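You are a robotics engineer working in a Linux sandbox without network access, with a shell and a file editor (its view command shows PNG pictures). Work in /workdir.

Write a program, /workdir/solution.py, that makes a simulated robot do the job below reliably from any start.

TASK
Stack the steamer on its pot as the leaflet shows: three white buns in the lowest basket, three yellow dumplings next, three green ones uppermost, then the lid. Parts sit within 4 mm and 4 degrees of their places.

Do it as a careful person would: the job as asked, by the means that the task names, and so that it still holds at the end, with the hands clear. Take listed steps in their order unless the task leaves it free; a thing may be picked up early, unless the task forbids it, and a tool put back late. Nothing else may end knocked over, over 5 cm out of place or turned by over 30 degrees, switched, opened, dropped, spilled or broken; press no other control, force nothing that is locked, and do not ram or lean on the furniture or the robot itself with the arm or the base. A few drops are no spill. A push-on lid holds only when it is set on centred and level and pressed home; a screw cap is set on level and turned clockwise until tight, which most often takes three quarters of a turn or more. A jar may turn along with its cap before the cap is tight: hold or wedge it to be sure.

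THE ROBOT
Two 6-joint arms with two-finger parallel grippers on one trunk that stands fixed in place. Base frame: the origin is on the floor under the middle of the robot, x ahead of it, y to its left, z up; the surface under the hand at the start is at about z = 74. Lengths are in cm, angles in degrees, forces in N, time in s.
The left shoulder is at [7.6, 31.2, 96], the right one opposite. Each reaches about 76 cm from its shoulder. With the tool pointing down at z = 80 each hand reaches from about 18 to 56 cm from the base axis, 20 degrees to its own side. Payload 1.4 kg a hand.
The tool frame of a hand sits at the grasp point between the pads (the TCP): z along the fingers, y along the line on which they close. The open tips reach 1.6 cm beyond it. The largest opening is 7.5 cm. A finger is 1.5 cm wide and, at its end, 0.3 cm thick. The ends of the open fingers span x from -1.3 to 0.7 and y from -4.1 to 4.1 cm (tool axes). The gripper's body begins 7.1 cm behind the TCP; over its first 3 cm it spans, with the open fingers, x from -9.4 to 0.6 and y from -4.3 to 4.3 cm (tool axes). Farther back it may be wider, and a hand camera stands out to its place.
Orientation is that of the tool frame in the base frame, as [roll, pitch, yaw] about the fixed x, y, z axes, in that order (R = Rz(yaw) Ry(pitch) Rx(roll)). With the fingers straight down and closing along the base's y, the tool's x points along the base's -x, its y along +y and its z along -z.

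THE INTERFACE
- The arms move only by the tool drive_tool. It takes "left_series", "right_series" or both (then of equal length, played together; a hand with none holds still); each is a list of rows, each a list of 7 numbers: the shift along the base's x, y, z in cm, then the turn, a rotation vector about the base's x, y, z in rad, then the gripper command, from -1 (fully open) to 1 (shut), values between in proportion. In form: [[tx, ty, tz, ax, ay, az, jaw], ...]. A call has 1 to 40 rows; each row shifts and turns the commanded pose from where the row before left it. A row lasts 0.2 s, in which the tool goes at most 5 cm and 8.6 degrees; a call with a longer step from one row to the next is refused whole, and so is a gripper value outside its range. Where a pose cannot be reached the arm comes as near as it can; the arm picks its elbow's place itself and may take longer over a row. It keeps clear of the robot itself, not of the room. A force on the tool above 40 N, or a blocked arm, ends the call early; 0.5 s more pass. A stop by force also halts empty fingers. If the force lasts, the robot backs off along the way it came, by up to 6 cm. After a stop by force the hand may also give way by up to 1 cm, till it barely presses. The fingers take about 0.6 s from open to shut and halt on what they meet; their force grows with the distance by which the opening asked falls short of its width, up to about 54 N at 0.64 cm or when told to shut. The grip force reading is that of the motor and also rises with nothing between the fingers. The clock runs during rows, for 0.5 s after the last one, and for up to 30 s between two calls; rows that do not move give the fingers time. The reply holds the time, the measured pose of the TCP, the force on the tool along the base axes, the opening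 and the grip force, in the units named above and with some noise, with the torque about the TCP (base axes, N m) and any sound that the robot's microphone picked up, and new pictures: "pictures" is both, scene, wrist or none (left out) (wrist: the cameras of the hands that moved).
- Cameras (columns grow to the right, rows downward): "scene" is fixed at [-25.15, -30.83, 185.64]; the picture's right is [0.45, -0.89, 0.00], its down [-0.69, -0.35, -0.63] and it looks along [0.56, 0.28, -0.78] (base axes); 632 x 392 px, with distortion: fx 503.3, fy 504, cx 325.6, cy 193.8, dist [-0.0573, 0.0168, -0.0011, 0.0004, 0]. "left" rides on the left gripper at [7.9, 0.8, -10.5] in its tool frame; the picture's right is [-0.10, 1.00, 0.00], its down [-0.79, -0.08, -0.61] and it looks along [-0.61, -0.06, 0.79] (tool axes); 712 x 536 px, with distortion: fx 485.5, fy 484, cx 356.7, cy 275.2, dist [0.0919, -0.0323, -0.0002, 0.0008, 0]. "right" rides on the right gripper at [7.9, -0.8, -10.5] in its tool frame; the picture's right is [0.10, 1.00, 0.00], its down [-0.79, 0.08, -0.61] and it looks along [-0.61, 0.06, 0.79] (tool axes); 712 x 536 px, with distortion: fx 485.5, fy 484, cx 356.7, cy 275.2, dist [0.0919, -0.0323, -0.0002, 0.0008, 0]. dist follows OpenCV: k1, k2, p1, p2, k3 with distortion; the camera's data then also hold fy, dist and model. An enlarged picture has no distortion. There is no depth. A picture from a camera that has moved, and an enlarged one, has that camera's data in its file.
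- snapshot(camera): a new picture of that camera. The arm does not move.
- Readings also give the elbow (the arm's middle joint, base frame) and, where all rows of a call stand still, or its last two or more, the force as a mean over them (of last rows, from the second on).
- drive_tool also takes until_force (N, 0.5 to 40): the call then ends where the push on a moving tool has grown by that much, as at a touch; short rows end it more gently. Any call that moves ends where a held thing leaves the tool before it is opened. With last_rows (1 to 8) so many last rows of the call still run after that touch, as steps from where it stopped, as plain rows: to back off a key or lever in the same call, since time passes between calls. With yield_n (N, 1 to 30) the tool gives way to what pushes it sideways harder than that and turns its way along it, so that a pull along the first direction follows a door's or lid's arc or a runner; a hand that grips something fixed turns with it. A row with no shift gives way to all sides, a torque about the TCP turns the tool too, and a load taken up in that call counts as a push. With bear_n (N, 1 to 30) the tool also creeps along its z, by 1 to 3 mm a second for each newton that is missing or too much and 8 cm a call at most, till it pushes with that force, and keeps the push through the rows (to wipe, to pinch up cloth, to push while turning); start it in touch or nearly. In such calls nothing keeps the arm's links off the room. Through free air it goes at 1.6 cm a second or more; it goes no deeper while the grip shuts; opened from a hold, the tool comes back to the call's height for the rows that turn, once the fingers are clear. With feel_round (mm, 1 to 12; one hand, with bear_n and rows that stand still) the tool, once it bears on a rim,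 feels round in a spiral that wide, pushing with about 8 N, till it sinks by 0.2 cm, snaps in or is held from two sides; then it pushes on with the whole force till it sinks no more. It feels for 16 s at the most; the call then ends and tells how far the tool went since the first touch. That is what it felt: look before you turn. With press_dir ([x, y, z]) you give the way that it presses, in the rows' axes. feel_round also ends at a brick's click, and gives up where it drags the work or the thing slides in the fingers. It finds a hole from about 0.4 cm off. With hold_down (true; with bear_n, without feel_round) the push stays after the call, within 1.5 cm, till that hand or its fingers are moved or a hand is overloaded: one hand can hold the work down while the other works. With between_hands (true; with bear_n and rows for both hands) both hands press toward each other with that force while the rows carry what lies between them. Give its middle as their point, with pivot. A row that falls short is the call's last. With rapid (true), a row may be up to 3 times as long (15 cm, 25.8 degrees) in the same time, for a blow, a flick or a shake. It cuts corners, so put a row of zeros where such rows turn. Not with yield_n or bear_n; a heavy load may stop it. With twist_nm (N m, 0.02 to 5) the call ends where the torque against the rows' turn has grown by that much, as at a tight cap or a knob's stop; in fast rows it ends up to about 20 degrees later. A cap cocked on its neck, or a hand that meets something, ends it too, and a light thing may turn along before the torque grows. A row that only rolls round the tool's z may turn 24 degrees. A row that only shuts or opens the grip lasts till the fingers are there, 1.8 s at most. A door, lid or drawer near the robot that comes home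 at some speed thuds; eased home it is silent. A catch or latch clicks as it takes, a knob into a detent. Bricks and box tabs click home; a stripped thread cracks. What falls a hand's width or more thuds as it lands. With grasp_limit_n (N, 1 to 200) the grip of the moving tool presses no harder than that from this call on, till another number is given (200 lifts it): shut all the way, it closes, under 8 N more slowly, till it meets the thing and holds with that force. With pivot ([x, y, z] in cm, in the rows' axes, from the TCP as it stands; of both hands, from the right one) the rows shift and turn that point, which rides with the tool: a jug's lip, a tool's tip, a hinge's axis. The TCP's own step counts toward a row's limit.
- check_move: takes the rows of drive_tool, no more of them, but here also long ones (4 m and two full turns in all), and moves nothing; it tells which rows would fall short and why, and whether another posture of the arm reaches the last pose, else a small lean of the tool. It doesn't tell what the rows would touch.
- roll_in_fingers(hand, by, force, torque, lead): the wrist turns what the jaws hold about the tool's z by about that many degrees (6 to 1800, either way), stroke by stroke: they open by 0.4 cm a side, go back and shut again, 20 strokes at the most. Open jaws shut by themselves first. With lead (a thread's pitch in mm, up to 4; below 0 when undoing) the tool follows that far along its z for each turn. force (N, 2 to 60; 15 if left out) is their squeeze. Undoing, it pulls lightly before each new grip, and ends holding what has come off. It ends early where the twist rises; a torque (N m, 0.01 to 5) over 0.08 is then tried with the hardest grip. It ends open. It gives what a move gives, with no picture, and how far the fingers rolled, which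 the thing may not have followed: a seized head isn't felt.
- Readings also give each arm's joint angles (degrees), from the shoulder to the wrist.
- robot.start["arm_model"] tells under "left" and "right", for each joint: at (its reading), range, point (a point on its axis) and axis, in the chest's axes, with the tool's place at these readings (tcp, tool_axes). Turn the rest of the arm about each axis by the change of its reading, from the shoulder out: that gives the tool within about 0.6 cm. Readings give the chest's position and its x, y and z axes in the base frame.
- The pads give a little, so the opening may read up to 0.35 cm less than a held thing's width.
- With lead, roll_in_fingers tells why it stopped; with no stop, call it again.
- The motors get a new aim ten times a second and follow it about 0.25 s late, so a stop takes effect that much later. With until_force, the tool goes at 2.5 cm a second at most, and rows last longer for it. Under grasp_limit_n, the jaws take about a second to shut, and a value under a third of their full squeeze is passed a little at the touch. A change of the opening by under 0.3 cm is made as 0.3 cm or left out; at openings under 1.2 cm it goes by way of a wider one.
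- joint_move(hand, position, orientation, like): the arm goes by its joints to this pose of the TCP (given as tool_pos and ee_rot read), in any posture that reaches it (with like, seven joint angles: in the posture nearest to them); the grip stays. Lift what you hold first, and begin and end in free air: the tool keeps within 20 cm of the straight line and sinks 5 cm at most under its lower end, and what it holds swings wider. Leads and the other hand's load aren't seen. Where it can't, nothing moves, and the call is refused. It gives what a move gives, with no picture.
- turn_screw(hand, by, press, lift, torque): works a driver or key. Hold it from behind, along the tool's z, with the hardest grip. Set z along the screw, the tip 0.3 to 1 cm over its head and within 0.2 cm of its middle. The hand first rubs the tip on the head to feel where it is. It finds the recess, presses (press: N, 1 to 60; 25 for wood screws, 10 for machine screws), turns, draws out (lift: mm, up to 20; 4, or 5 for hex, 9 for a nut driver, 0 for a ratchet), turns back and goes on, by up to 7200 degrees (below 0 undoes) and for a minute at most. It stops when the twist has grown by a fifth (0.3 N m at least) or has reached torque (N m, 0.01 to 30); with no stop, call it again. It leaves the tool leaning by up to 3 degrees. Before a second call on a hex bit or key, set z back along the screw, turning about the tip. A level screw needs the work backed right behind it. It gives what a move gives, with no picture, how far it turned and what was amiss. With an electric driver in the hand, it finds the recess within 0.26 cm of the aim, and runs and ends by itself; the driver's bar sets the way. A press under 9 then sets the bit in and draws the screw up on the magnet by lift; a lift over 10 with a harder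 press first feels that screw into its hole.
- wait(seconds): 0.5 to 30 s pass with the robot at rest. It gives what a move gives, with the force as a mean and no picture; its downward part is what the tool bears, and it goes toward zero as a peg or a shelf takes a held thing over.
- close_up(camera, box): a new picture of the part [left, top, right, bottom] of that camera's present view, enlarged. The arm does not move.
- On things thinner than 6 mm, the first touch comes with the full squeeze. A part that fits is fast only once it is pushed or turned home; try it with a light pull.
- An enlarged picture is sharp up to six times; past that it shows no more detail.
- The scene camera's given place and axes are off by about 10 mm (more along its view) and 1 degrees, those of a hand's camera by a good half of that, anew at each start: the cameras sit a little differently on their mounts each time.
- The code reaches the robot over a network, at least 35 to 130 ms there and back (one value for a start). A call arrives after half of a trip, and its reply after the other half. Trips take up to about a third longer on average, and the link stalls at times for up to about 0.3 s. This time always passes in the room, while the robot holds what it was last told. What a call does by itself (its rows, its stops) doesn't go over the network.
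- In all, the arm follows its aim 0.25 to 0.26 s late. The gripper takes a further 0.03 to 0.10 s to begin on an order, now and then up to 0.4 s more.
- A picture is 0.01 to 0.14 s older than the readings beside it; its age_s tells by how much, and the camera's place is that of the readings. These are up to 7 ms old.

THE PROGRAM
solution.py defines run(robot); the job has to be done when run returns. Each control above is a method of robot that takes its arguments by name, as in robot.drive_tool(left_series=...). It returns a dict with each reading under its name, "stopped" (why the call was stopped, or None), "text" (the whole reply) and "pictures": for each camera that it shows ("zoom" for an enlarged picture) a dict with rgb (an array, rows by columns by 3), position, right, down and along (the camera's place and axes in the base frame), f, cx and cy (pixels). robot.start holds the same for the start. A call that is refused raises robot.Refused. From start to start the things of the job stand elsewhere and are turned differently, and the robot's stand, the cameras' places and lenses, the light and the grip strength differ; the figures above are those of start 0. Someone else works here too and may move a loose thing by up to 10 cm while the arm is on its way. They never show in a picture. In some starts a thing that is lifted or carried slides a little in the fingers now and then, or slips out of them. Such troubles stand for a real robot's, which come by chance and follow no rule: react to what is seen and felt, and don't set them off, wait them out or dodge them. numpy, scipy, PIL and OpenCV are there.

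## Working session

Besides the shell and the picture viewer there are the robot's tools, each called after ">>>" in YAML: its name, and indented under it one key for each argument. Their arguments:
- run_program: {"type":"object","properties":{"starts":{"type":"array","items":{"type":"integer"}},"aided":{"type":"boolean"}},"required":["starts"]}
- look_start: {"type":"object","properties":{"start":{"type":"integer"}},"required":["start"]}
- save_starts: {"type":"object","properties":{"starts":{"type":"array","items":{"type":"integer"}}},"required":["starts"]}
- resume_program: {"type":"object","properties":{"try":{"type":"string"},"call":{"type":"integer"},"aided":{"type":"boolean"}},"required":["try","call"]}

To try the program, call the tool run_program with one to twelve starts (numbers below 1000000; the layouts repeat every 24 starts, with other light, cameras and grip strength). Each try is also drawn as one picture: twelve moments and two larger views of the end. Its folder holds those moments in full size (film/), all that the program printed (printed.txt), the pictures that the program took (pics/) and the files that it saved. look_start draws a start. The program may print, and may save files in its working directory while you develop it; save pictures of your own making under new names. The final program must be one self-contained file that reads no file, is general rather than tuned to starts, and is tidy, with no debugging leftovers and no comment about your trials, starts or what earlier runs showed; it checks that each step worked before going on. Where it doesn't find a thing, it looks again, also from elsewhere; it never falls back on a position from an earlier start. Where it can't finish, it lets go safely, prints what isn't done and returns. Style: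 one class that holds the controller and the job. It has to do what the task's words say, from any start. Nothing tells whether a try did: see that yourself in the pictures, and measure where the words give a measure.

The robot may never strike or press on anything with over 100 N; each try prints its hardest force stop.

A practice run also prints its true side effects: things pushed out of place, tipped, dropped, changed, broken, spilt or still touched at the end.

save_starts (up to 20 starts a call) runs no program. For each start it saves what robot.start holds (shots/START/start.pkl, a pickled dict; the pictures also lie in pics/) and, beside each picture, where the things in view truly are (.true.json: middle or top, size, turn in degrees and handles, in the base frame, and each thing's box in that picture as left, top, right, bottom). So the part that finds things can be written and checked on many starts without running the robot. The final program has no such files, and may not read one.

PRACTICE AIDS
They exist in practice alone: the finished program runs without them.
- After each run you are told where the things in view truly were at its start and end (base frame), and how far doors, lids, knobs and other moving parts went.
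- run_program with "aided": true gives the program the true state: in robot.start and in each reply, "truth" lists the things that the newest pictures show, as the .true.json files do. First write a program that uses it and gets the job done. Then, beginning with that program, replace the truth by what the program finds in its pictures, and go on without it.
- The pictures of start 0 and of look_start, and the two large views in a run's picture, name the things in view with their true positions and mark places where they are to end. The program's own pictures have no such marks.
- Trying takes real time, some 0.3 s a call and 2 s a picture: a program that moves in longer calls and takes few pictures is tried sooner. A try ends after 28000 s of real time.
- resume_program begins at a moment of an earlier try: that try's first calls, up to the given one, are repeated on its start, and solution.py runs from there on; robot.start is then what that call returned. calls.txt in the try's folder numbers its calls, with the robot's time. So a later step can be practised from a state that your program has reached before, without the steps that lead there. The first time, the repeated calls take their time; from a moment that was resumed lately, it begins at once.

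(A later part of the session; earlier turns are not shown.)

```bash
cd /workdir; cat src/f_job.py
```

```text
    # ------------------------------------------------------------ surveying
    def survey(self):
        """Look over the table from both sides, learn the arms' errors and find all parts."""
        views = []
        for hand in HANDS:
            self.drive(hand, [inverse(hand, tool_pose(*PARKED[hand]))[0]], 4.0)
        for hand in HANDS:
            for pose in SURVEY[hand]:
                self.drive(hand, [inverse(hand, tool_pose(*pose))[0]], 4.0)
                views.append(self.look(hand))
            self.drive(hand, [inverse(hand, tool_pose(*PARKED[hand]))[0]], 4.0)
        self.take_stock(views)
        self.take_pot(views if self.of_kind("pot") else self.seek("pot"))
        self.recover()
        self.find_board()
        self.homes = [(thing.kind, self.place(thing)) for thing in self.things if thing.kind != "pot"]

    def take_stock(self, views):
        now = self.posture
        for hand in HANDS:
            self.learn_fingertips([view for view in views if view.hand == hand])
        self.rough_in(views)
        self.covariance *= 3
        for hand in HANDS:
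            self.learn_fingertips([view for view in views if view.hand == hand])
        for view in views:
            self.enter(view)
        for kind, count in PARTS.items():
            self.discover(kind, views, count)
        for view in views:
            self.study(view)
        self.assume(now)

    def take_pot(self, views):
        """Make the pot that these views show the base of the stack. The leaflet stands behind it."""
        self.base.thing, now = self.of_kind("pot")[0], self.posture
        self.handles = self.read_handles(views, self.base.thing)
        if self.leaflet is None:
            self.leaflet = frame(self.place(self.base.thing), self.handles * UP) @ frame((0, -LEAFLET_BEHIND, 0))
        before = apply(inv(self.leaflet), [self.place(self.base.thing)])[0, 1]
        self.leaflet = self.leaflet @ frame((0, min(before - SHAPES["pot"].radius, 0), 0))
        self.assume(now)

    def of_kind(self, kind):
        return [thing for thing in self.things if thing.kind == kind]

    def lose(self, thing):
        """Strike off a thing that is not where it was thought to be."""
        self.last_places[thing.kind] = self.place(thing)
        self.things.remove(thing)
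        for slot in (self.base, *self.slots):
            if slot.thing is thing:
                slot.thing = None

    def seek(self, kind):
        """Look for a missing part: round the place where it was, then all over the table. Returns the views."""
        targets = [(np.array([x, y, TABLE]), np.inf) for x, y in SEARCH_PLACES]
        if kind in self.last_places:
            place = self.last_places.pop(kind)
            below = [self.place(t)[2] for t in self.things if norm((self.place(t) - place)[:2]) < WALL]
            targets[:0] = [(np.array([*place[:2], max(below, default=TABLE) + 2]), 16)] * 3
        views = []
        for target, reach in targets:
            last = views[-1].hand if views else None
            hand = min(HANDS, key=lambda name: norm(target - shoulder(name)) + 15 * (name == last))
            try:
                self.travel(hand, self.viewpoint(hand, target, 60, unlike=[view.pose[:3, 3] for view in views]))
            except Setback as setback:
                print(setback)
                continue
            views.append(self.look(hand))
            now = self.posture
            found = len(views) > 1 and self.discover(kind, views, PARTS[kind] - len(self.of_kind(kind)), target, reach)
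            for view in views if found else ():
                self.study(view)
            self.assume(now)
            if found:
                return views
        raise Setback(f"a {kind} is not to be found")

    # ------------------------------------------------------------ the leaflet
    def lay_out(self):
        """The leaflet's steps, each a list of slots to fill."""
        def slot(kind, below, offset=(0, 0, 0)):
            lift = 5.8 if kind in LAYERS else FOOT + 3.0
            self.slots.append(Record(kind=kind, below=below, offset=offset, lift=lift, thing=None, tries=0))
            return self.slots[-1]

        steps, below = [], self.base
        for kind in LAYERS:
            below = slot("basket", below)
            steps += [[below], [slot(kind, below, RING * level(angle)) for angle in (-90, 30, 150)]]
        return steps + [[slot("lid", below)]]

    def slot_places(self, slot):
        """Where a slot's part belongs, as told by the part below it and as told by the pot."""
        below = slot.below.thing
        middle = self.place(below) + (FLOOR if slot.kind in LAYERS else SHAPES[below.kind].height - FOOT) * UP
        turn = wrap(self.slat_bearing(below) - self.handles, 180) if below.kind == "basket" else 0
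        bases = frame([middle, (*self.place(self.base.thing)[:2], middle[2])], np.outer(self.handles + np.r_[turn, 0], UP))
        return apply(bases, [slot.offset])[:, 0]

    def slot_pose(self, slot):
        """The pose to aim at: between the two places, as far as the play of a seat allows."""
        near, far = self.slot_places(slot)
        play = np.inf if slot.kind in LAYERS else 0.12
        return frame(near + unit(far - near) * min(0.5 * norm(far - near), play), self.handles * UP)

    def misfit(self, slot):
        """How far a slot's part is off: sideways, in height, in tilt and in the turn of its slats."""
        pose = self.pose(slot.thing)
        off = pose[:3, 3] - self.slot_places(slot)
        turn = wrap(self.slat_bearing(slot.thing) - self.handles, 180) if slot.kind == "basket" else 0
        return np.array([norm(off[:, :2], axis=1).max(), abs(off[0, 2]), np.degrees(norm(pose[:2, 2])), abs(turn)])

    def is_right(self, slot):
        """Whether a placed part is to stay. The limits widen with each new try."""
        limits = np.array(SOFT_LIMITS if slot.kind in LAYERS else LIMITS)
        return (self.misfit(slot) < limits * (0.9 + 0.1 * slot.tries)).all()

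    def seat(self, slot):
        """Learn from a basket's being seated: it is level, at a known height over the part below."""
        def seating(state):
            return (inv(self.pose(slot.below.thing, state)) @ self.pose(slot.thing, state))[..., 2, [0, 1, 3]]

        if slot.kind == "basket":
            height = SHAPES[slot.below.kind].height - FOOT
            self.correct(seating, np.array([0, 0, height]), np.diag([0.003, 0.003, 0.02]) ** 2)

    # ------------------------------------------------------------ picking and placing
    def lift_for(self, thing):
        """How far above its grip the hand must be to clear a thing, and the basket that it may lie in."""
        within = any(norm((self.place(thing) - self.place(basket))[:2]) < WALL for basket in self.of_kind("basket"))
        return 5.8 if within and thing.kind in LAYERS else LIFT

    def confirm(self, hand, thing):
        """Look whether a thing and its loose neighbours are still where they were."""
        self.look(hand)
        for other in self.things:
            loose = other is thing or not (self.is_placed(other) or self.riders(other))
            if loose and other.misses and norm(self.place(other) - self.place(thing)) < 15:
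                self.lose(other)
                raise Setback(f"a {other.kind} is no longer where it was")

    def inspect(self, thing, hands):
        """Measure how a thing lies in the hand, where it may have slid."""
        self.loosen(thing, CARRIED)
        seen = [thing in self.look(hand).seen for hand in hands]
        if thing.misses and not any(seen):
            raise Setback(f"the {thing.kind} is not seen in the {thing.hand} hand")

    def pick(self, thing, plan):
        hand, lift, hold = plan.hand, self.lift_for(thing), HOLDS[thing.kind]

        def goal(height):
            return self.over(hand, self.pose(thing) @ plan.grip, height)

        self.open(hand, plan.opening)
        self.travel(hand, self.reach(hand, goal(lift)))
        thing.misses = 0
        self.confirm(hand, thing)
        self.settle(hand, goal(lift), ROUGH, tries=3)
        self.arms[hand].retreat = lift
        self.slide(hand, goal(0.9))
        self.confirm(hand, thing)
        self.settle(hand, goal(0), GRASPING, hovering=True)
        self.settle(hand, goal(0), GRASPING)
        if norm(step(self.tool(hand), goal(0))[:3]) > 0.6:
            raise Setback(f"the {hand} hand does not get to the {thing.kind}")
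        width = self.close(hand, thing.kind)
        print("closed", thing.kind, width, step(self.tool(hand), goal(0)).round(2))  # DEV
        if not hold.widths[0] < width < hold.widths[1]:
            self.open(hand, plan.opening)
            self.loosen(thing, NUDGED)
            raise Setback(f"the fingers missed the {thing.kind}")
        self.take_up(thing, plan)
        if thing.kind in LAYERS:
            self.look(hand)
        held = self.own_pose(thing)
        self.withdraw(hand)
        if self.posture[hand].opening < width - 0.25:
            self.inspect(thing, (hand,))
            if norm(step(held, self.own_pose(thing))[:3]) > 1:
                raise Setback(f"the {thing.kind} hangs too loosely in the {hand} hand")

    def take_up(self, thing, plan):
        """Hand a thing over to the fingers, which have drawn it to their middle."""
        arm = self.arms[plan.hand]
        for slot in self.slots:
            if slot.thing is thing:
                slot.thing = None
        held = inv(self.tool(plan.hand)) @ self.pose(thing) @ plan.tipping
        held[1, 3] -= (held @ inv(plan.tipping) @ plan.grip)[1, 3]
        self.reset(thing, held, SLID if thing.kind == "basket" else (0.08, 0.05, 0.08, 2, 2), plan.hand)
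        thing.slats_doubt += 4 ** 2
        arm.load = thing
        if thing.kind in LAYERS:
            depth = np.r_[0.06 * (inv(held) @ self.mount(plan.hand))[:3, 3], 0, 0, 0]
            self.forget(arm.errors["illusion"], np.diag(ARM_ERRORS["illusion"][1]) ** 2 + np.outer(depth, depth))

    def put(self, thing, slot, post):
        """Carry the held thing to its slot and let go there, while the other hand watches from its post."""
        hand, observer = thing.hand, OTHER[thing.hand]

        def goal(height):
            return self.over(hand, self.slot_pose(slot) @ setting @ inv(self.own_pose(thing)), height)

        def settle(height, tolerance, **options):
            return self.settle(hand, goal(height), tolerance, self.own_pose(thing)[:3, 3], **options)

        def lower():
            for _ in range(3):
                sunk = self.sunk(hand, goal(0), self.own_pose(thing)[:3, 3])
                if sunk[1] > self.posture[hand].joints[1] + 0.3:
                    self.drive(hand, [sunk], 0.3)

        def inspect(*hands):
            self.inspect(thing, hands)
            if slot.below.thing.misses and not self.riders(slot.below.thing):
                self.look(observer)
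            if slot.below.thing.misses > 1:
                raise Setback(f"the {slot.below.kind} is no longer where it was")

        setting = self.plan_setting(thing, slot)
        for _ in range(3):
            self.travel(hand, self.reach(hand, goal(slot.lift + 0.5)))
            self.watch(observer, post)
            inspect(hand, observer)
            setting = self.plan_setting(thing, slot)
            if norm(step(self.tool(hand), goal(slot.lift))) < 10:
                break
        settle(slot.lift, ROUGH)
        self.arms[hand].retreat = slot.lift
        if thing.kind in LAYERS:
            self.slide(hand, goal(1.0))
            settle(0, AIMING, hovering=True)
            lower()
            settle(0, SETTING, tries=3)
        else:
            for _ in range(4):
                self.slide(hand, goal(FOOT + 0.8))
                inspect(observer)
                setting = self.plan_setting(thing, slot)
                settle(0, SEATING, hovering=True)
                lower()
                self.inspect(thing, (observer,))
                error = step(self.slot_pose(slot), self.pose(thing))
                turn = wrap(self.slat_bearing(thing) - self.handles, 180) if thing.kind == "basket" else 0
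                print("seated?", error.round(2), round(turn, 1))  # DEV
                if error[2] < 0.45 and norm(error[:2]) < 0.2 and abs(turn) < 1.5:
                    break
        self.release(hand, self.slot_pose(slot)[2, 3], slot)

    def release(self, hand, height, slot=None):
        """Let go of what a hand holds, which then rests at a height, and draw the hand away."""
        thing = self.arms[hand].load
        self.hand_over(thing, height, slot)
        joints = self.solve(hand, np.array([self.tool(hand), *self.way_out(hand)]))[0]
        openings = HOLDS[thing.kind].loose + np.array([0.8, 0.4, 0])
        gaps = np.array([self.clearance(hand, joints, opening, thing).min() for opening in openings])
        self.open(hand, openings[np.argmax(gaps > min(gaps[-1] - 0.03, 0.45))])
        print("   release", self.robot.n, gaps.round(2), self.posture[hand].opening)  # DEV
        self.withdraw(hand)

    def hand_over(self, thing, height, slot):
        self.leave(thing, height, (0.15, 0.15, 0.03, 0.5, 0.5) if thing.kind in LAYERS else (0.2, 0.2, 0.25, 2, 2))
        thing.slats_doubt += 2 ** 2
        if slot:
            slot.thing = thing
            slot.tries += 1
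            self.loosen(slot.below.thing, (0.04, 0.04, 0, 0, 0))

    def way_out(self, hand):
        """Poses by which empty fingers leave a thing: back along their length, then up."""
        back = self.tool(hand) @ frame((0, 0, -1.5))
        return self.over(hand, back, 1.2), self.over(hand, back, self.arms[hand].retreat)

    def withdraw(self, hand):
        """Take the hand up out of what it is in."""
        arm = self.arms[hand]
        if arm.retreat:
            poses = [self.over(hand, self.tool(hand), arm.retreat)] if arm.load else self.way_out(hand)
            arm.retreat = 0
            self.slide(hand, *poses)

    def watch(self, hand, post):
        """Bring a hand's camera to a post, with the fingers out of its view."""
        if abs(self.posture[hand].joints - post).max() > 5:
            self.travel(hand, post)
        if self.arms[hand].jaw > -1:
            self.open(hand, FULL_OPENING)

    def put_aside(self, hand):
        """Set what a hand holds down on a free place where such a part has stood."""
        thing = self.arms[hand].load
        homes = [place for kind, place in self.homes if (kind in LAYERS) == (thing.kind in LAYERS) and all(
            norm((self.place(other) - place)[:2]) > 0.97 * (SHAPES[other.kind].radius + SHAPES[thing.kind].radius)
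            for other in self.things if other is not thing)]
        places = frame(np.reshape(homes, (-1, 1, 3)), np.outer(np.arange(0, 360, 10), UP)).reshape(-1, 4, 4)
        poses = frame(0.25 * UP) @ places @ inv(self.own_pose(thing))
        merits = self.rate(hand, poses, HOLDS[thing.kind].loose, LIFT)
        merits -= 0.02 * norm(places[:, :3, 3] - self.place(thing), axis=1)
        if not np.isfinite(merits).any():
            raise Setback(f"there is no place to set the {thing.kind} down")
        best = merits.argmax()
        self.travel(hand, self.reach(hand, self.over(hand, poses[best], LIFT)))
        self.arms[hand].retreat = LIFT
        self.slide(hand, self.over(hand, poses[best], 0.8))
        self.settle(hand, poses[best], SETTING)
        self.release(hand, places[best, 2, 3])
        self.loosen(thing, NUDGED)

    # ------------------------------------------------------------ the job
    def choose(self, slot):
        """The part for a slot, and the plan for it. One that has strayed into the basket comes first."""
        free = [slot.thing] if slot.thing else [t for t in self.of_kind(slot.kind) if not self.is_placed(t)]
        strays = [thing for thing in free if norm((self.place(thing) - self.place(self.base.thing))[:2]) < WALL]
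        options = []
        for thing in sorted(strays or free, key=lambda t: -self.place(t)[1]):
            plan = self.plan(thing, slot)
            options.append((plan.merit, thing, plan))
            print("plan", thing.kind, self.place(thing).round(1), plan.hand, round(plan.merit, 2), round(plan.opening, 1),  # DEV
                  "tilt", np.degrees(np.arccos(-plan.end[2, 2])).round(), "incline", np.degrees(np.arcsin(plan.end[2, 1])).round(), "lean", norm(step(np.eye(4), plan.tipping)[3:]).round(),  # DEV
                  "heads", bearing((self.pose(thing) @ plan.grip)[:3, 2]).round(), bearing(plan.end[:3, 2]).round())  # DEV
            if plan.merit > 0.8:
                break
        merit, thing, plan = max(options, key=lambda option: option[0])
        if not np.isfinite(merit):
            raise Setback(f"no hold was found for a {slot.kind}")
        return thing, plan

    def fill(self, slot):
        self.recover()
        thing, plan = self.choose(slot)
        hand, observer = plan.hand, OTHER[plan.hand]
        busy = [self.solve(hand, self.over(hand, plan.end, height))[0] for height in (0, slot.lift + 0.5)]
        target = self.place(slot.below.thing) + 7 * UP
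        post = self.viewpoint(observer, target, 22 if slot.kind in LAYERS else 50, busy)
        self.watch(observer, post)
        self.pick(thing, plan)
        self.put(thing, slot, post)

    def review(self, slots):
        """Look at the parts of a step with both cameras, until each has been seen twice."""
        things = [slot.thing for slot in slots]
        target = np.mean([self.place(thing) for thing in things], 0) + 3 * UP
        hands = sorted(HANDS, key=lambda hand: norm(self.tool(hand)[:3, 3] - target))
        views = []
        for hand in hands * 2:
            with suppress(Setback):
                steepness = 70 if slots[0].kind in LAYERS else 55
                self.watch(hand, self.viewpoint(hand, target, steepness, unlike=[view.pose[:3, 3] for view in views]))
                views.append(self.look(hand))
                for thing in things:
                    if thing.misses and not any(thing in view.seen for view in views):
                        self.loosen(thing, SLID)
                        self.study(views[-1])
            sightings = [sum(thing in view.seen for view in views) for thing in things]
            if min(sightings) >= 2:
                break
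        for slot in slots: print("reviewed", slot.kind, self.misfit(slot).round(2), sightings)  # DEV
        for thing, count in zip(things, sightings):
            if not count:
                if thing.misses:
                    self.lose(thing)
                raise Setback(f"the {thing.kind} is not seen at its place")

    def free_hands(self):
        for hand in HANDS:
            self.withdraw(hand)
            if self.arms[hand].load:
                self.put_aside(hand)

    def recover(self):
        """Get ready for a pick: the hands are free, and all parts are known."""
        self.free_hands()
        for thing in list(self.things):
            if thing.misses > 1 and not self.is_placed(thing) and not self.riders(thing):
                self.lose(thing)
        for kind, count in PARTS.items():
            while len(self.of_kind(kind)) < count:
                views = self.seek(kind)
                if kind == "pot":
                    self.take_pot(views)

    def complete(self, slots):
        """Do one step of the leaflet, and mend it until it is right."""
        for _ in range(8 + 2 * len(slots)):
            try:
                for slot in slots:
                    if not slot.thing:
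                        self.fill(slot)
                self.free_hands()
                self.review(slots)
                wrong = [slot for slot in slots if not self.is_right(slot)]
                if not wrong:
                    self.seat(slots[0])
                    return
                for slot in wrong:
                    self.fill(slot)
            except Setback as setback:
                print(setback)
        raise Setback(f"the step with the {slots[0].kind} did not succeed")

    def run(self):
        steps = self.lay_out()
        try:
            self.survey()
            for slots in steps:
                self.complete(slots)
        except (Setback, self.robot.Refused) as trouble:
            print("Stopped:", trouble)
        try:
            self.free_hands()
            for hand in HANDS:
                self.travel(hand, inverse(hand, tool_pose(*PARKED[hand]))[0])
        except (Setback, self.robot.Refused) as trouble:
            print("The hands are not parked:", trouble)
        undone = [slot.kind for slot in self.slots if not slot.thing or (self.misfit(slot) > TASK_LIMITS).any()]
        print("Not in place: " + ", ".join(undone) if undone else "The steamer is stacked.")


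def run(robot):
    Steamer(robot).run()
```

```bash
cd /workdir/dev; python ana.py 029 2>&1 | tail -30; cat grip.py; cat brief.py; ls ../runs/029_start2 | head -20
```

```text
1    B0.10 b(-0.08,-0.02)  b(+0.26,+0.07)  b(-0.07,-0.06)  B0.10 s(+0.12,-0.02)  s(-0.04,+0.07)  s(+0.03,+0.04)  B0.00 g(-0.08,-0.02)  g(-0.04,-0.03)  g(-0.07,+0.14) 
14   B0.28 b(-0.18,+0.08)  b(-0.14,+0.27)  b(-0.07,+0.14)  B0.14 s(-0.08,+0.08)  s(-0.24,+0.07)  s(-0.07,+0.04)  B0.36 g(-0.08,+0.18)  g(-0.14,+0.17)  g(-0.17,+0.04) 
2    B0.10 b(+0.12,+0.08)  b(-0.04,+0.07)  b(-0.07,+0.04)  B0.10 s(-0.18,-0.12)  s(-0.14,+0.27)! s(+0.03,+0.04)  B0.14 g(+0.22,+0.08)  g(+0.16,+0.17)  g(-0.17,+0.04) 
20   B0.10 b(-0.08,+0.08)  b(+0.16,+0.17)  b(+0.03,+0.04)  B0.10 s(+0.02,+0.08)  s(+0.06,+0.17)  s(-0.07,+0.04)  B0.14 g(-0.08,+0.08)  g(-0.04,+0.07)  g(+0.03,+0.04) 
21   B0.10 b(+0.02,+0.18)  b(-0.14,+0.07)  b(-0.17,+0.04)  B0.10 s(-0.08,-0.12)  s(-0.24,+0.07)  s(+0.03,-0.06)  B0.14 g(-0.08,+0.18)  g(-0.14,-0.03)  g(+0.03,+0.14) 
22   B0.00 b(+0.12,+0.18)  b(-0.14,-0.03)  b(-0.17,+0.04)  B0.14 s(+0.12,-0.12)  s(-0.14,+0.07)  s(+0.03,+0.24)  B0.14 g(+0.22,+0.18)  g(+0.06,+0.07)  g(+0.13,-0.06) 
23   B0.10 b(+0.12,-0.02)  b(+0.06,-0.03)  b(+0.03,+0.04)  B0.00 s(+0.12,-0.12)  s(+0.06,-0.13)  s(+0.03,-0.06)  B0.10 g(+0.02,+0.18)  g(-0.14,-0.03)  g(-0.07,+0.04) 
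3    B0.10 b(+0.02,+0.08)  b(+0.06,-0.13)  b(-0.07,+0.24)  B0.10 s(-0.08,-0.12)  s(+0.06,-0.03)  s(-0.07,+0.04)  B0.00 g(+0.02,+0.08)  g(-0.04,+0.17)  g(-0.17,-0.06) 
4    B0.10 b(+0.12,-0.02)  b(-0.04,-0.03)  b(-0.07,+0.04)  B0.14 s(-0.18,-0.02)  s(-0.04,+0.07)  s(-0.07,+0.04)  B0.10 g(-0.08,-0.02)  g(+0.06,+0.07)  g(+0.13,-0.06) 
5    B0.40 b(+0.32,-0.12)  b(+0.26,+0.07)  b(+0.23,+0.04)  B0.54 s(+0.52,-0.12)! s(+0.46,-0.33)! s(+0.33,-0.06)  B0.41 g(+0.22,-0.02)  g(+0.36,-0.13)! g(+0.23,-0.16) 
7    B0.10 b(+0.12,-0.12)  b(-0.14,+0.07)  b(-0.07,+0.04)  B0.00 s(-0.08,+0.08)  s(-0.04,+0.07)  s(+0.03,+0.04)  B0.14 - - -
9    B0.14 b(+0.12,-0.02)  b(+0.06,-0.13)  b(-0.17,+0.04)  B0.14 s(-0.08,-0.02)  s(-0.14,-0.03)  s(+0.03,+0.14)  B0.00 g(+0.02,-0.02)  g(+0.06,+0.17)  g(+0.03,+0.04) 
from ana import *
import re
for d in sorted(glob.glob(f'/workdir/runs/{sys.argv[1]}_*')):
    run=d.split('/')[-1]; start,EV=load(run); F={e[1]:e for e in EV if e[0]=='feel'}
    n=0
    for l in open(d+'/dev.log'):
        m=re.match(r'\s+settle (\d+)',l)
        if m: n=int(m.group(1))
        m=re.match(r'plan \w+ \[.*?\] (\w+) \S+ \S+ tilt (\S+) incline (\S+)',l)
        if m: h=m.group(1); pl=m.group(2,3)
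        if l.startswith('closed '+sys.argv[2]):
            s=''
            for k in range(n+1,n+6):
                if k in F: s+=' %.2f/%.1f(%.1f)'%(*F[k][3][h][:2],F[k][2]-F[max(j for j in F if j<k)][2])
            print(run[9:],n,pl,s,re.sub(' +',' ',l[l.index('['):].strip())[:22])
import sys,re
run=sys.argv[1]; lo=int(sys.argv[2]) if len(sys.argv)>2 else 0; hi=int(sys.argv[3]) if len(sys.argv)>3 else 10**9
mode=sys.argv[4] if len(sys.argv)>4 else 'b'
n=0
for l in open(f'/workdir/runs/{run}/dev.log'):
    m=re.match(r'\s+(look|settleH?) (\d+)',l)
    if m: n=int(m.group(2))
    if not lo<=n<=hi: continue
    l=re.sub(r' +',' ',l.rstrip()).replace('[ ','[').replace(' ]',']')
    if mode=='b':
        if re.match(r' (look|route|viewpoint|setting)|discover',l): continue
        if l.startswith(' settle') and 'True' in l: continue
        print(n,l[:170])
    elif mode=='m':
        if re.match(r' (route|viewpoint)|discover',l): continue
        if l.startswith(' look'):
            p=l.split(' | '); l=' | '.join([p[0]]+[x for x in p[1:] if '*' in x and not x.startswith('sl') or 'MISS' in x])
        print(l[:220])
    else: print(l[:330])
calls.txt
dev.log
events.pkl
film
film.png
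moves.pkl
pics
printed.txt
solution.py
v047.jpg
v051.jpg
v063.jpg
v065.jpg
v069.jpg
v073.jpg
v080.jpg
v084.jpg
v091.jpg
v094.jpg
v104.jpg
```

```bash
cd /workdir/dev; python grip.py 029 green 2>&1 | cut -c1-220 | head -90
```

```text
1 486 ('54.0', '0.0')  4.53/0.1(1.6) 3.50/3.4(1.4) 3.48/2.1(0.7) 3.48/2.4(1.1) [-0.05 0.01 -0.05 0.64
1 521 ('54.0', '0.0')  4.60/0.0(2.2) 3.63/1.9(1.2) 3.63/1.4(0.8) 3.63/1.3(1.1) [ 0.09 -0.09 0.14 -0.6
1 554 ('39.0', '-10.0')  4.49/0.0(1.6) 3.81/0.7(1.2) 3.45/3.0(0.8) 3.45/2.5(0.8) 3.45/2.6(1.1) [-0.12 0.08 -0.03 0.51
14 466 ('54.0', '0.0')  4.38/0.1(2.0) 3.30/7.8(1.7) 3.25/5.6(0.8) 3.25/4.4(0.7) 3.25/5.3(1.1) [-0.01 0.06 0.08 0.55 
14 500 ('57.0', '0.0')  4.55/0.1(1.6) 3.67/1.7(1.2) 3.02/15.7(1.3) 2.95/6.4(1.2) 2.95/5.8(0.8) [ 0.1 0.11 0.1 -1.03 0
14 539 ('39.0', '-15.0')  4.42/0.1(1.9) 3.42/5.0(1.7) 3.40/3.6(0.8) 3.40/3.2(1.1) [ 0.07 -0.12 0.02 -0.6
14 588 ('57.0', '7.0')  4.55/0.0(1.4) 3.58/1.3(1.3) 3.17/4.0(1.3) 3.17/4.4(0.8) 3.17/3.9(1.1) [ 0.04 -0.1 -0.13 0.12
2 402 ('54.0', '0.0')  4.40/0.0(2.2) 3.47/7.0(1.2) 3.37/3.3(0.8) 3.37/3.5(0.7) 3.37/2.5(1.1) [-0.09 0.07 -0.1 0.69 
2 435 ('54.0', '6.0')  4.37/0.0(2.2) 3.50/14.5(1.6) 2.81/13.4(1.5) 2.93/5.7(1.3) 2.93/6.1(1.1) [ 0.11 -0.24 0.06 0.33
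2 470 ('39.0', '-15.0')  4.48/0.0(2.0) 3.89/1.0(1.0) 3.42/3.5(1.3) 3.42/3.2(0.7) 3.42/3.1(1.1) [-0.03 -0.1 -0.01 -0.2
20 408 ('51.0', '0.0')  4.68/0.1(1.6) 3.42/7.0(1.4) 3.36/2.9(0.8) 3.36/3.1(0.8) 3.36/3.6(1.0) [-0.12 0.11 -0.12 0.51
20 440 ('54.0', '6.0')  4.34/0.1(1.5) 3.61/2.2(1.0) 3.58/2.2(0.8) 3.58/1.9(1.1) [-0.07 0.02 -0.03 0.78
20 468 ('36.0', '-9.0')  4.48/0.1(1.4) 3.81/0.6(1.2) 3.36/4.3(1.3) 3.36/4.0(0.7) 3.36/3.7(1.1) [ 0.07 0.04 0.05 0.4 0
21 489 ('54.0', '0.0')  4.35/0.1(2.0) 3.71/1.5(1.2) 3.47/2.2(1.5) 3.47/2.3(0.8) 3.47/2.4(1.2) [ 0.02 -0.02 0.02 -0.1
21 526 ('57.0', '0.0')  4.49/0.0(1.8) 3.47/3.2(1.2) 3.43/2.2(0.8) 3.43/2.2(0.9) 3.43/1.7(1.1) [ 0.04 -0.11 -0.01 -1.
21 566 ('39.0', '-15.0')  4.42/0.0(2.1) 3.84/1.3(1.0) 3.37/4.2(1.3) 3.37/4.6(0.8) 3.37/4.1(1.2) [ 0.03 -0.2 -0.03 -1.0
22 484 ('54.0', '0.0')  4.54/0.0(2.0) 3.58/1.0(1.3) 3.25/3.8(1.2) 3.25/4.1(0.8) 3.25/4.2(1.0) [-0.34 -0.01 -0.35 1.4
22 521 ('57.0', '-7.0')  4.54/0.0(1.5) 3.70/7.3(1.4) 3.50/2.5(0.7) 3.50/2.7(0.8) 3.50/2.8(1.0) [-0.16 -0.24 0.27 -0.4
22 561 ('39.0', '-10.0')  4.40/0.0(2.0) 3.72/1.1(1.6) 3.14/10.0(1.3) 3.00/4.8(1.4) 3.00/5.1(0.7) [-0.1 -0.18 0.04 -0. 0
23 430 ('54.0', '0.0')  4.55/0.1(2.0) 3.61/2.0(1.1) 3.59/1.1(0.8) 3.59/1.5(1.1) [ 0.1 -0.04 0.07 0.62 
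23 464 ('54.0', '0.0')  4.47/0.0(1.8) 3.56/9.2(1.2) 3.43/2.9(0.7) 3.43/2.1(0.8) 3.43/3.0(1.1) [-0.05 -0.04 -0.23 -0.
23 505 ('39.0', '-10.0')  4.50/0.5(1.4) 3.82/9.2(1.0) 3.56/1.9(0.7) 3.56/2.2(0.8) 3.56/1.9(1.1) [-0.01 -0.17 -0.01 0.0
3 410 ('54.0', '0.0')  4.40/0.0(2.2) 3.29/5.6(1.7) 3.25/4.7(0.8) 3.25/5.0(0.8) 3.25/4.4(1.1) [-0.03 0.01 -0.04 -0.0
3 448 ('57.0', '13.0')  4.37/0.0(2.2) 3.81/1.6(1.2) 3.38/4.3(1.3) 3.38/4.7(0.8) 3.38/3.8(1.1) [-0. -0.02 0. 0.4 0.68
3 486 ('42.0', '-16.0')  4.37/0.1(2.4) 3.78/1.5(1.2) 3.38/4.1(1.3) 3.38/4.1(0.8) 3.38/4.2(1.1) [ 0.02 -0.13 -0.22 1.9
4 424 ('54.0', '0.0')  4.54/0.1(2.0) 3.47/11.5(1.7) 3.25/4.9(0.7) 3.25/3.9(0.8) 3.25/4.4(1.0) [ 0.04 -0.1 0.03 0.16 
4 461 ('54.0', '13.0')  4.56/0.0(2.1) 3.62/7.3(1.2) 3.50/2.2(0.7) 3.50/2.5(0.8) 3.50/3.1(1.0) [-0.11 -0.03 -0.06 1.2
4 495 ('39.0', '-15.0')  4.46/0.1(1.9) 3.78/9.4(1.0) 3.54/2.4(0.7) 3.54/2.2(0.8) 3.54/2.2(1.0) [ 0.09 -0.2 0.02 -1.11
5 567 ('54.0', '0.0')  4.49/0.0(1.6) 3.56/8.5(1.3) 3.46/3.3(0.8) 3.46/2.9(0.9) 3.46/3.1(1.1) [ 0.15 -0.05 0.14 -0.2
5 600 ('45.0', '17.0')  4.36/0.0(2.3) 3.70/1.7(1.2) 3.70/1.3(0.8) 3.70/2.3(1.2) [-0.14 0.21 0.28 0.86 
5 639 ('39.0', '-10.0')  4.49/0.0(2.2) 3.80/0.9(1.3) 3.04/2.2(1.4) 2.81/5.6(1.3) 2.90/6.3(0.9) [ 0.32 0.05 -0.01 2.33
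7 465 ('54.0', '0.0')  4.39/0.1(1.9) 3.30/5.5(1.8) 3.27/4.8(0.8) 3.27/4.9(1.1) [ 0.14 -0.06 0.04 1.06
7 495 ('54.0', '0.0')  4.46/0.1(2.0) 3.63/6.5(1.0) 3.53/1.8(0.7) 3.53/2.0(0.8) 3.53/1.7(1.1) [-0.05 -0.02 -0.06 0.5
7 525 ('54.0', '0.0')  4.42/0.2(2.2) 3.46/5.7(1.2) 3.40/2.3(0.8) 3.40/3.1(0.8) 3.40/3.4(1.1) [-0.09 -0.02 -0.04 0.4
7 557 ('54.0', '0.0')  4.42/0.2(2.2) 3.46/5.6(1.3) 3.40/2.8(0.8) 3.40/3.7(0.7) 3.40/2.8(1.2) [-0.06 -0.02 -0.18 0.7
7 588 ('54.0', '0.0')  4.39/0.1(2.2) 3.50/9.2(1.2) 3.37/3.1(0.8) 3.37/2.8(0.7) 3.37/3.2(1.1) [ 0.17 -0.09 0.12 -0.0
7 618 ('54.0', '0.0')  4.36/0.1(2.2) 3.46/4.9(1.1) 3.43/1.6(0.8) 3.43/2.3(1.1) [0.05 0.04 0.06 0.42 0
7 645 ('54.0', '0.0')  4.46/0.1(2.2) 3.43/3.6(1.2) 3.40/2.6(0.8) 3.40/2.8(1.0) [-0.02 -0. -0.01 0.7 0
7 675 ('54.0', '0.0')  4.52/0.0(2.0) 3.56/0.7(1.3) 3.56/1.3(0.8) 3.56/1.7(1.2) [-0.05 -0.07 -0.13 0.7
7 709 ('54.0', '0.0')  4.42/0.1(2.2) 3.14/4.6(1.4) 3.07/2.2(0.7) 3.07/2.7(0.8) 3.07/2.6(1.1) [-0.13 0.08 -0.05 0.91
7 739 ('54.0', '0.0')  4.36/0.1(2.1) 3.23/11.6(1.4) 3.04/3.1(0.8) 3.04/3.0(0.8) 3.04/2.4(1.1) [-0.1 0.01 -0.05 1.07 
7 768 ('54.0', '0.0')  4.36/0.1(2.2) 3.23/6.9(1.4) 3.14/2.8(0.8) 3.14/2.7(0.8) 3.14/2.5(1.1) [-0.16 0.05 -0.1 1.05 
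7 797 ('54.0', '0.0')  4.42/0.1(2.2) 3.43/0.3(1.4) 3.04/4.0(1.2) 3.04/4.7(0.8) 3.04/4.7(1.1) [-0.06 -0.11 0.03 0.35
7 826 ('54.0', '0.0')  4.52/0.1(2.1) 3.40/12.0(1.4) 3.20/3.5(0.8) 3.20/3.4(0.8) 3.20/3.1(1.1) [-0.12 0.03 -0.04 0.57
7 855 ('54.0', '0.0')  4.42/0.1(2.2) 3.46/1.9(1.2) 3.46/1.5(0.8) 3.46/1.1(1.1) [-0.01 -0.04 0.04 0.28
9 570 ('54.0', '0.0')  4.45/0.0(1.7) 3.55/8.0(1.2) 3.42/3.0(0.8) 3.42/2.7(0.8) 3.42/2.9(1.1) [ 0.24 0.05 0.09 0.1 0
9 603 ('54.0', '6.0')  4.33/0.0(1.6) 3.32/4.9(1.7) 3.32/4.6(0.8) 3.32/4.6(1.2) [-0.09 -0.15 0.02 0.11
9 632 ('36.0', '-9.0')  4.51/0.0(1.4) 3.57/3.5(1.3) 3.55/1.8(0.8) 3.55/1.3(1.2) [-0.08 -0.03 0.1 0.55 
```

```bash
cd /workdir/dev; python grip.py 020 green 2>&1 | cut -c1-120; diff ../src_v3/e_move.py ../src/e_move.py; python brief.py 029_start7 440 560 m
```

```text
10 418 ('57.0', '0.0')  4.40/0.0(2.3) 3.51/10.2(1.1) 3.37/2.9(0.8) 3.37/2.9(0.8) 3.37/3.4(1.1) [-0.06 0.05 0.01 0.65 
10 449 ('54.0', '6.0')  4.37/0.0(1.6) 3.77/0.7(1.0) 3.33/4.9(1.3) 3.33/4.7(0.8) 3.33/4.7(1.1) [-0.1 0.09 0.08 0.47 0
10 480 ('36.0', '-9.0')  4.44/0.1(1.7) 3.77/0.9(1.1) 3.33/4.2(1.4) 3.33/4.5(0.8) 3.33/4.5(1.0) [-0.04 -0.2 -0.08 -0.7
11 501 ('54.0', '0.0')  4.38/0.1(2.2) 3.60/1.7(1.9) 3.60/0.8(0.8) 3.60/1.1(1.1) [-0.02 0.13 -0.01 1.31
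11 531 ('51.0', '6.0')  4.41/0.1(1.6) 3.64/1.8(1.2) 3.64/1.6(0.8) 3.64/1.6(1.1) [ 0.12 -0.06 0.09 0.38
11 560 ('36.0', '-9.0')  4.55/0.1(1.8) 3.60/7.6(1.2) 3.50/2.5(0.8) 3.50/2.4(0.8) 3.50/2.3(1.1) [ 0.02 -0.07 0.02 0.18
12 436 ('54.0', '0.0')  4.50/0.0(2.0) 3.49/5.6(1.1) 3.44/2.4(0.8) 3.44/2.4(0.7) 3.44/2.7(1.1) [-0.08 0.03 -0.12 0.58
12 469 ('54.0', '0.0')  4.51/0.1(1.5) 3.50/4.1(1.2) 3.47/2.3(0.7) 3.47/2.7(1.1) [ 0.01 -0.03 0.23 -0.6
12 522 ('33.0', '-9.0')  4.45/0.1(1.6) 3.54/8.6(1.2) 3.41/3.5(0.7) 3.41/2.8(0.8) 3.41/2.7(1.0) [-0.11 -0. -0.05 0.05 
15 476 ('54.0', '0.0')  4.40/0.1(2.2) 3.39/4.1(1.2) 3.36/2.4(0.8) 3.36/2.7(1.1) [-0.05 0.08 -0.12 1. 0
15 508 ('57.0', '7.0')  4.45/0.0(1.4) 3.56/8.1(1.3) 3.44/3.1(0.8) 3.44/3.4(0.8) 3.44/2.9(1.0) [-0.17 -0.14 0.13 -0.3
15 548 ('39.0', '-15.0')  4.42/0.1(2.0) 3.84/0.9(1.0) 3.42/3.2(1.3) 3.42/3.7(0.8) 3.42/3.7(1.1) [ 0.06 -0.23 -0.13 -0.
16 462 ('54.0', '0.0')  4.45/0.0(2.1) 3.45/4.6(1.2) 3.40/2.5(0.8) 3.40/3.0(0.8) 3.40/2.0(1.1) [-0.01 0. -0.02 0.67 1
16 496 ('54.0', '6.0')  4.40/0.1(1.6) 3.65/1.4(1.2) 3.65/1.6(0.8) 3.65/2.3(1.1) [ 0.04 0.03 0.03 -0.12
16 534 ('36.0', '-9.0')  4.55/0.0(1.4) 3.62/2.1(1.1) 3.60/2.4(0.8) 3.60/2.3(1.1) [ 0.09 0.03 -0.05 0.46
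17 484 ('57.0', '0.0')  4.49/0.0(2.2) 3.50/5.2(1.2) 3.43/2.7(0.9) 3.43/2.5(0.8) 3.43/2.4(1.1) [-0. 0.04 0.06 0.79 1.
17 516 ('57.0', '0.0')  4.47/0.1(1.7) 3.52/7.7(1.2) 3.41/2.8(0.8) 3.41/2.5(0.8) 3.41/2.9(1.1) [-0.02 -0.06 0.06 -0.7
17 553 ('36.0', '-9.0')  4.53/0.0(2.1) 3.65/10.1(1.3) 3.50/2.4(0.8) 3.50/2.8(0.9) 3.50/2.7(1.1) [-0.12 -0.21 -0.2 0.92
18 459 ('54.0', '0.0')  4.37/0.1(2.2) 3.51/10.3(1.2) 3.35/4.0(0.8) 3.35/3.9(0.8) 3.35/3.5(1.1) [0.02 0.09 0.01 1.71 0
18 494 ('54.0', '0.0')  4.41/0.1(2.1) 3.43/6.7(1.2) 3.39/3.3(0.8) 3.39/3.5(0.8) 3.39/2.6(1.1) [-0.05 0.08 0.19 -0.4 
18 533 ('36.0', '-9.0')  4.45/0.0(1.6) 3.39/5.9(1.8) 3.35/3.9(0.8) 3.35/4.4(0.9) 3.35/3.9(1.1) [ 0.06 -0.07 -0.01 -1.
19 422 ('54.0', '0.0')  4.38/0.0(2.2) 3.50/5.1(1.3) 3.46/2.3(0.8) 3.46/2.7(0.8) 3.46/2.8(1.1) [ 0.04 -0.03 0.1 0.32 
19 452 ('51.0', '6.0')  4.46/0.0(1.4) 3.79/1.2(1.2) 3.38/4.5(1.3) 3.38/3.4(0.9) 3.38/3.7(1.1) [ 0.02 0.06 -0.1 0.22 
19 493 ('39.0', '-15.0')  4.45/0.1(2.1) 3.42/4.6(1.7) 3.39/3.6(0.8) 3.39/3.9(1.1) [ 0.05 -0.16 -0.1 -0.3
6 416 ('54.0', '0.0')  4.50/0.0(2.0) 3.48/3.7(1.2) 3.46/2.5(0.7) 3.46/2.8(1.1) [ 0.26 -0.14 0.17 0.68
6 449 ('57.0', '0.0')  4.50/0.1(1.6) 3.48/4.3(1.2) 3.46/2.0(0.7) 3.46/2.7(1.1) [-0.14 0.08 0.03 -0.85
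6 483 ('36.0', '-9.0')  4.34/0.0(1.8) 3.54/7.8(1.2) 3.43/3.2(0.8) 3.43/2.8(0.7) 3.43/2.2(1.1) [-0.18 0.13 -0.01 0.19
8 484 ('54.0', '0.0')  4.41/0.1(2.2) 3.33/5.9(1.7) 3.29/3.9(0.8) 3.29/4.0(0.8) 3.29/3.6(1.1) [-0.12 0.01 0.07 -1.92
8 517 ('51.0', '6.0')  4.39/0.0(2.2) 3.74/1.2(1.2) 3.29/4.6(1.2) 3.29/4.7(0.8) 3.29/4.6(1.1) [-0. -0. -0.06 0.49 0.
8 572 ('39.0', '-15.0')  4.46/0.0(2.2) 3.89/1.5(1.0) 3.67/2.4(1.4) 3.67/2.0(0.7) 3.67/1.8(1.1) [-0.12 -0.33 -0.1 -0.9
45c45
<         return bool(load) and self.posture[hand].opening < 0.55 * HOLDS[load.kind].width
---
>         return bool(load) and self.posture[hand].opening < HOLDS[load.kind].widths[0]
145a146
>             change += (change != 0) * BACKLASH * (self.posture[hand].slack + np.sign(change))
155,156c156,157
<         """Shut the fingers with a limited force, on a soft thing from close by. Returns the width at which they halt."""
<         if kind in LAYERS:
---
>         """Shut the fingers with a limited force, the lightest from close by. Returns the width at which they halt."""
>         if HOLDS[kind].force < 3:
 look 440 l t790 1 | ba* 0.95/0 e[0.04 0.01 -0.04] tl0/1
seated? [-0.03 0.11 0.07 0.51 -0.04 -93.24] 0.1
 release 441 [2.83 2.78 2.75] 2.31
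 look 447 r t803 4
 look 451 l t807 1
reviewed basket [0.14 0.06 0.2 0.23] [2]
plan green [53.8 25.1 75.2] left 1.48 6.3 tilt 54.0 incline 0.0 lean 0.0 heads 30.0 -44.0
 look 458 l t825 1
 settle 458 True 0 [-0.01 0.08 -0.28 0.71 0.36 -0.04] -> [-0.01 0.08 -0.28 0.71 0.36 -0.04]
 look 461 l t829 1
 settleH 463 True 2 [0.72 -0.16 -0. -0.08 -0.3 -0.04] -> [0.07 0.09 -0. 0.56 1.32 0.58]
 settle 465 True 2 [-0.19 0.17 -0.69 0.8 2.17 0.58] -> [-0.04 0.01 -0.09 1.14 1.37 0.73]
closed green 3.27 [0.14 -0.06 0.04 1.06 0.8 0.72]
 look 470 l t841 1 | gr* 0.92/2 e[-0.5 -0.11 -0.05] tl0/0
 setting merit 0.89 [0. 0. 0. 0. 0. -87.] held [1.23 0.04 1.7 32.7 -122.37 -14.98]
no room for the right hand at [51.6 -3.9 104.3]
 settle 479 True 1 [0.32 -0.09 -0.56 0.14 0.48 0.33] -> [0.08 0.04 -0.06 0.49 1.28 0.51]
 release 480 [0.78 0.78 0.78] 5.25
plan green [48.1 19.2 75.2] left 1.48 6.3 tilt 54.0 incline 0.0 lean 0.0 heads 30.0 -44.0
 look 488 l t883 2
 settle 489 True 1 [0.27 0.02 0.34 -0.57 -0.87 0.98] -> [-0.07 0.06 0.06 -0.45 0.33 0.7]
 look 492 l t888 2
 settleH 494 True 2 [0.64 -0.26 0. -0.89 -0.62 0.36] -> [0.02 -0.06 0. 0.48 0.73 0.49]
 settle 495 True 1 [-0.35 0.15 -0.95 1.11 1.94 0.5] -> [-0.05 -0.02 -0.09 0.6 0.94 0.47]
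closed green 3.53 [-0.05 -0.02 -0.06 0.59 0.91 0.47]
 look 501 l t898 2 | gr* 0.88/1 e[-0.32 -0.26 -0.03] tl0/0
 setting merit 0.96 [0. 0. 0. 0. 0. -87.] held [1.4 0.03 1.62 32.67 -121.78 -15.55]
no room for the right hand at [51.8 -4.1 104.3]
 settle 510 True 1 [0.22 -0.18 -0.49 0.1 0.69 -0.18] -> [0.1 -0.06 0.05 0.67 0.98 0.19]
 release 511 [0.6 0.6 0.6] 5.35
plan green [55.6 17.8 75.2] left 1.48 6.3 tilt 54.0 incline 0.0 lean 0.0 heads -1.0 -44.0
 look 519 l t941 1
 settle 520 True 1 [0.18 0.46 -0.25 0.19 -0.15 1.22] -> [0.11 -0.08 -0.2 -0.17 -0.23 0.44]
 look 523 l t946 1
 settleH 524 True 1 [0.34 -0.29 0. -0.29 0.06 -0.21] -> [0.05 -0.07 0. 0.27 0.99 0.16]
 settle 525 True 1 [-0.31 0.06 -1.04 0.65 2.17 0.17] -> [-0.07 -0.02 -0.07 0.4 1.38 0.17]
closed green 3.4 [-0.09 -0.02 -0.04 0.42 1.42 0.17]
 look 531 l t955 1 | gr* 0.96/1 e[-0.24 -0.12 -0.02] tl0/0
 setting merit 1.03 [0. 0. 0. -0. -0. -90.] held [1.44 0.01 1.56 32.51 -121.31 -16.54]
no room for the right hand at [51.8 -4.2 104.3]
 settle 541 True 2 [-0.1 0.1 -0.85 0.17 0.98 0.04] -> [-0.01 -0.1 0.06 0.07 0.5 -0.17]
 release 542 [0.66 0.66 0.66] 5.31
plan green [55.5 18. 75.2] left 1.48 6.3 tilt 54.0 incline 0.0 lean 0.0 heads 2.0 -44.0
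 look 550 l t997 1
 settle 550 True 0 [0.2 0.02 0.34 -0.68 -0.74 1.1] -> [0.2 0.02 0.34 -0.68 -0.74 1.1]
 look 553 l t1000 1
 settleH 554 True 1 [0.37 -0.05 0. 0.01 0.03 0.26] -> [0.03 0.09 0. 0.58 1.09 0.48]
 settle 557 True 3 [-0.31 0.21 -0.97 0.94 2.18 0.48] -> [0.13 -0.02 -0.01 0.55 0.65 0.59]
closed green 3.4 [-0.06 -0.02 -0.18 0.71 1.14 0.49]
```

```bash
cd /workdir/dev; cat g3.py; cat gr4.py; ls; ls ../runs | sed 's/_start.*//' | sort | uniq -c | tr '\n' ' '
```

```text
def EXPERIMENT(S):
    R = S.robot; out = []
    group = int(R.start['left_tool_pos'][0] * 100 + R.start['right_tool_pos'][1] * 100) % 4
    S.lay_out(); S.survey()
    S.has_lost_load = lambda hand: False
    for i, thing in enumerate(sorted(S.of_kind('shumai'), key=lambda t: -S.place(t)[1])):
        strategy = 'abcd'[(group + i) % 4]
        limit, opening = dict(a=(4, 6.0), b=(1, 4.15), c=(3, 6.0), d=(2, 4.15))[strategy]
        best = None
        for hand in HANDS:
            grips = body_grip('shumai', np.arange(0, 360, 6.0), 36, -10)
            m = S.rate(hand, S.pose(thing) @ grips, 6, LIFT, thing)
            if best is None or m.max() > best[0]: best = m.max(), hand, grips[m.argmax()]
        _, hand, grip = best
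        def true():
            c = [t for t in R.last['truth'] if 'shumai' in t['name']]
            return min(c, key=lambda t: norm(np.array(t['centre'][:2]) - S.place(thing)[:2]))
        shift = np.zeros(3)
        goal = lambda h: S.over(hand, frame(shift) @ S.pose(thing) @ grip, h)
        def note(tag):
            t = true(); r = R.last
            c.append((tag, r[hand + '_gripper_width'], r[hand + '_grip_force'], S.tool(hand)[2, 3] - t['centre'][2], t['tilt'], r['clock'], R.n))
        S.open(hand, 6); S.travel(hand, S.reach(hand, goal(LIFT))); S.look(hand); S.settle(hand, goal(LIFT), ROUGH, tries=3)
        S.slide(hand, goal(0.9)); S.look(hand); first = np.array(true()['centre'])
        for k in range(14):
            c = []; out.append((strategy, i, c))
            try:
                shift = (np.array(true()['centre']) - first) * (1, 1, 0)
                if norm(shift) > 1.5 or true()['tilt'] > 20: break
                S.settle(hand, goal(0), (0.25, 0.25, 0.25, 4, 4, 4), tries=3)
                if opening < 6: S.open(hand, opening)
                S.arms[hand].jaw = 1.0
                S.play(hand, np.zeros((1, 6)), grasp_limit_n=limit); note('close')
                S.play(hand, np.zeros((1, 6))); note('close')
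                down = S.posture[hand].joints
                S.slide(hand, S.over(hand, S.tool(hand), LIFT)); note('up')
                S.drive(hand, [down], 0.8); note('down')
                S.open(hand, 6)
            except Setback as s:
                note('setback'); S.open(hand, 6)
            if min(x[1] for x in c if x[0] == 'close') < 2.75: break
        S.open(hand, 6); S.arms[hand].retreat = LIFT; S.withdraw(hand)
        pickle.dump(out, open('grips.pkl', 'wb'))
import pickle,sys,glob,numpy as np
R={}
for d in sorted(glob.glob(f'/workdir/runs/{sys.argv[1]}_*')):
    out=pickle.load(open(d+'/grips.pkl','rb'))
    for s,i in sorted({o[:2] for o in out}):
        l=''
        for c in [c for k,j,c in out if (k,j)==(s,i) and c]:
            cl=[x for x in c if x[0]=='close']; up=[x for x in c if x[0]=='up']
            if not cl: l+=' ?'; continue
            l+=' %d:%d'%(round(cl[-1][1]*100),round(cl[-1][2]))
            if up:
                sl=up[0][3]-cl[-1][3]
                if abs(up[0][1]-cl[-1][1])>.1: l+='>%d'%round(up[0][1]*100)
                if abs(sl)>.35: l+='[S%.1f]'%sl
            else: l+='[OUT]'
        R.setdefault(s,[]).append(d.split('start')[1].ljust(2)+' sh%d'%(1,2,0)[i]+l)
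for s in sorted(R):
    for l in R[s]: print(s,l)
ana.py
base.py
bask.py
brief.py
cal.py
cal2.py
cal3.py
cal4.py
cal5.py
common.py
e1.py
e2.py
e3.py
e4.py
e5.py
e6.py
e7.py
ed.py
g0.py
g1.py
g2.py
g3.py
gr.py
gr2.py
gr3.py
gr4.py
grip.py
kin.py
m0.png
m1.png
m2.png
m3.png
mont.py
off.py
q.py
r1.py
r2.py
r3.py
r4.py
r5.py
r6.py
r7.py
r8.py
r9.py
rel.py
rep.py
replay.py
slips.py
split.py
st.py
t.png
t1.py
t10.py
t11.py
t12.py
t13.py
t14.py
t15.py
t16.py
t2.png
t2.py
t3.py
t4.py
t5.py
t6.py
t7.py
t8.py
t9.py
tile.py
x1.py
x2.py
      1 003       1 004       3 005       1 006       1 007       2 008       1 009       1 010       1 011       2 012       8 013       1 014       1 015       1 016       1 017       1 018       1 019      12 020       1 021       1 022       1 023       4 024      12 025       1 026       1 027      12 028      12 029 
```

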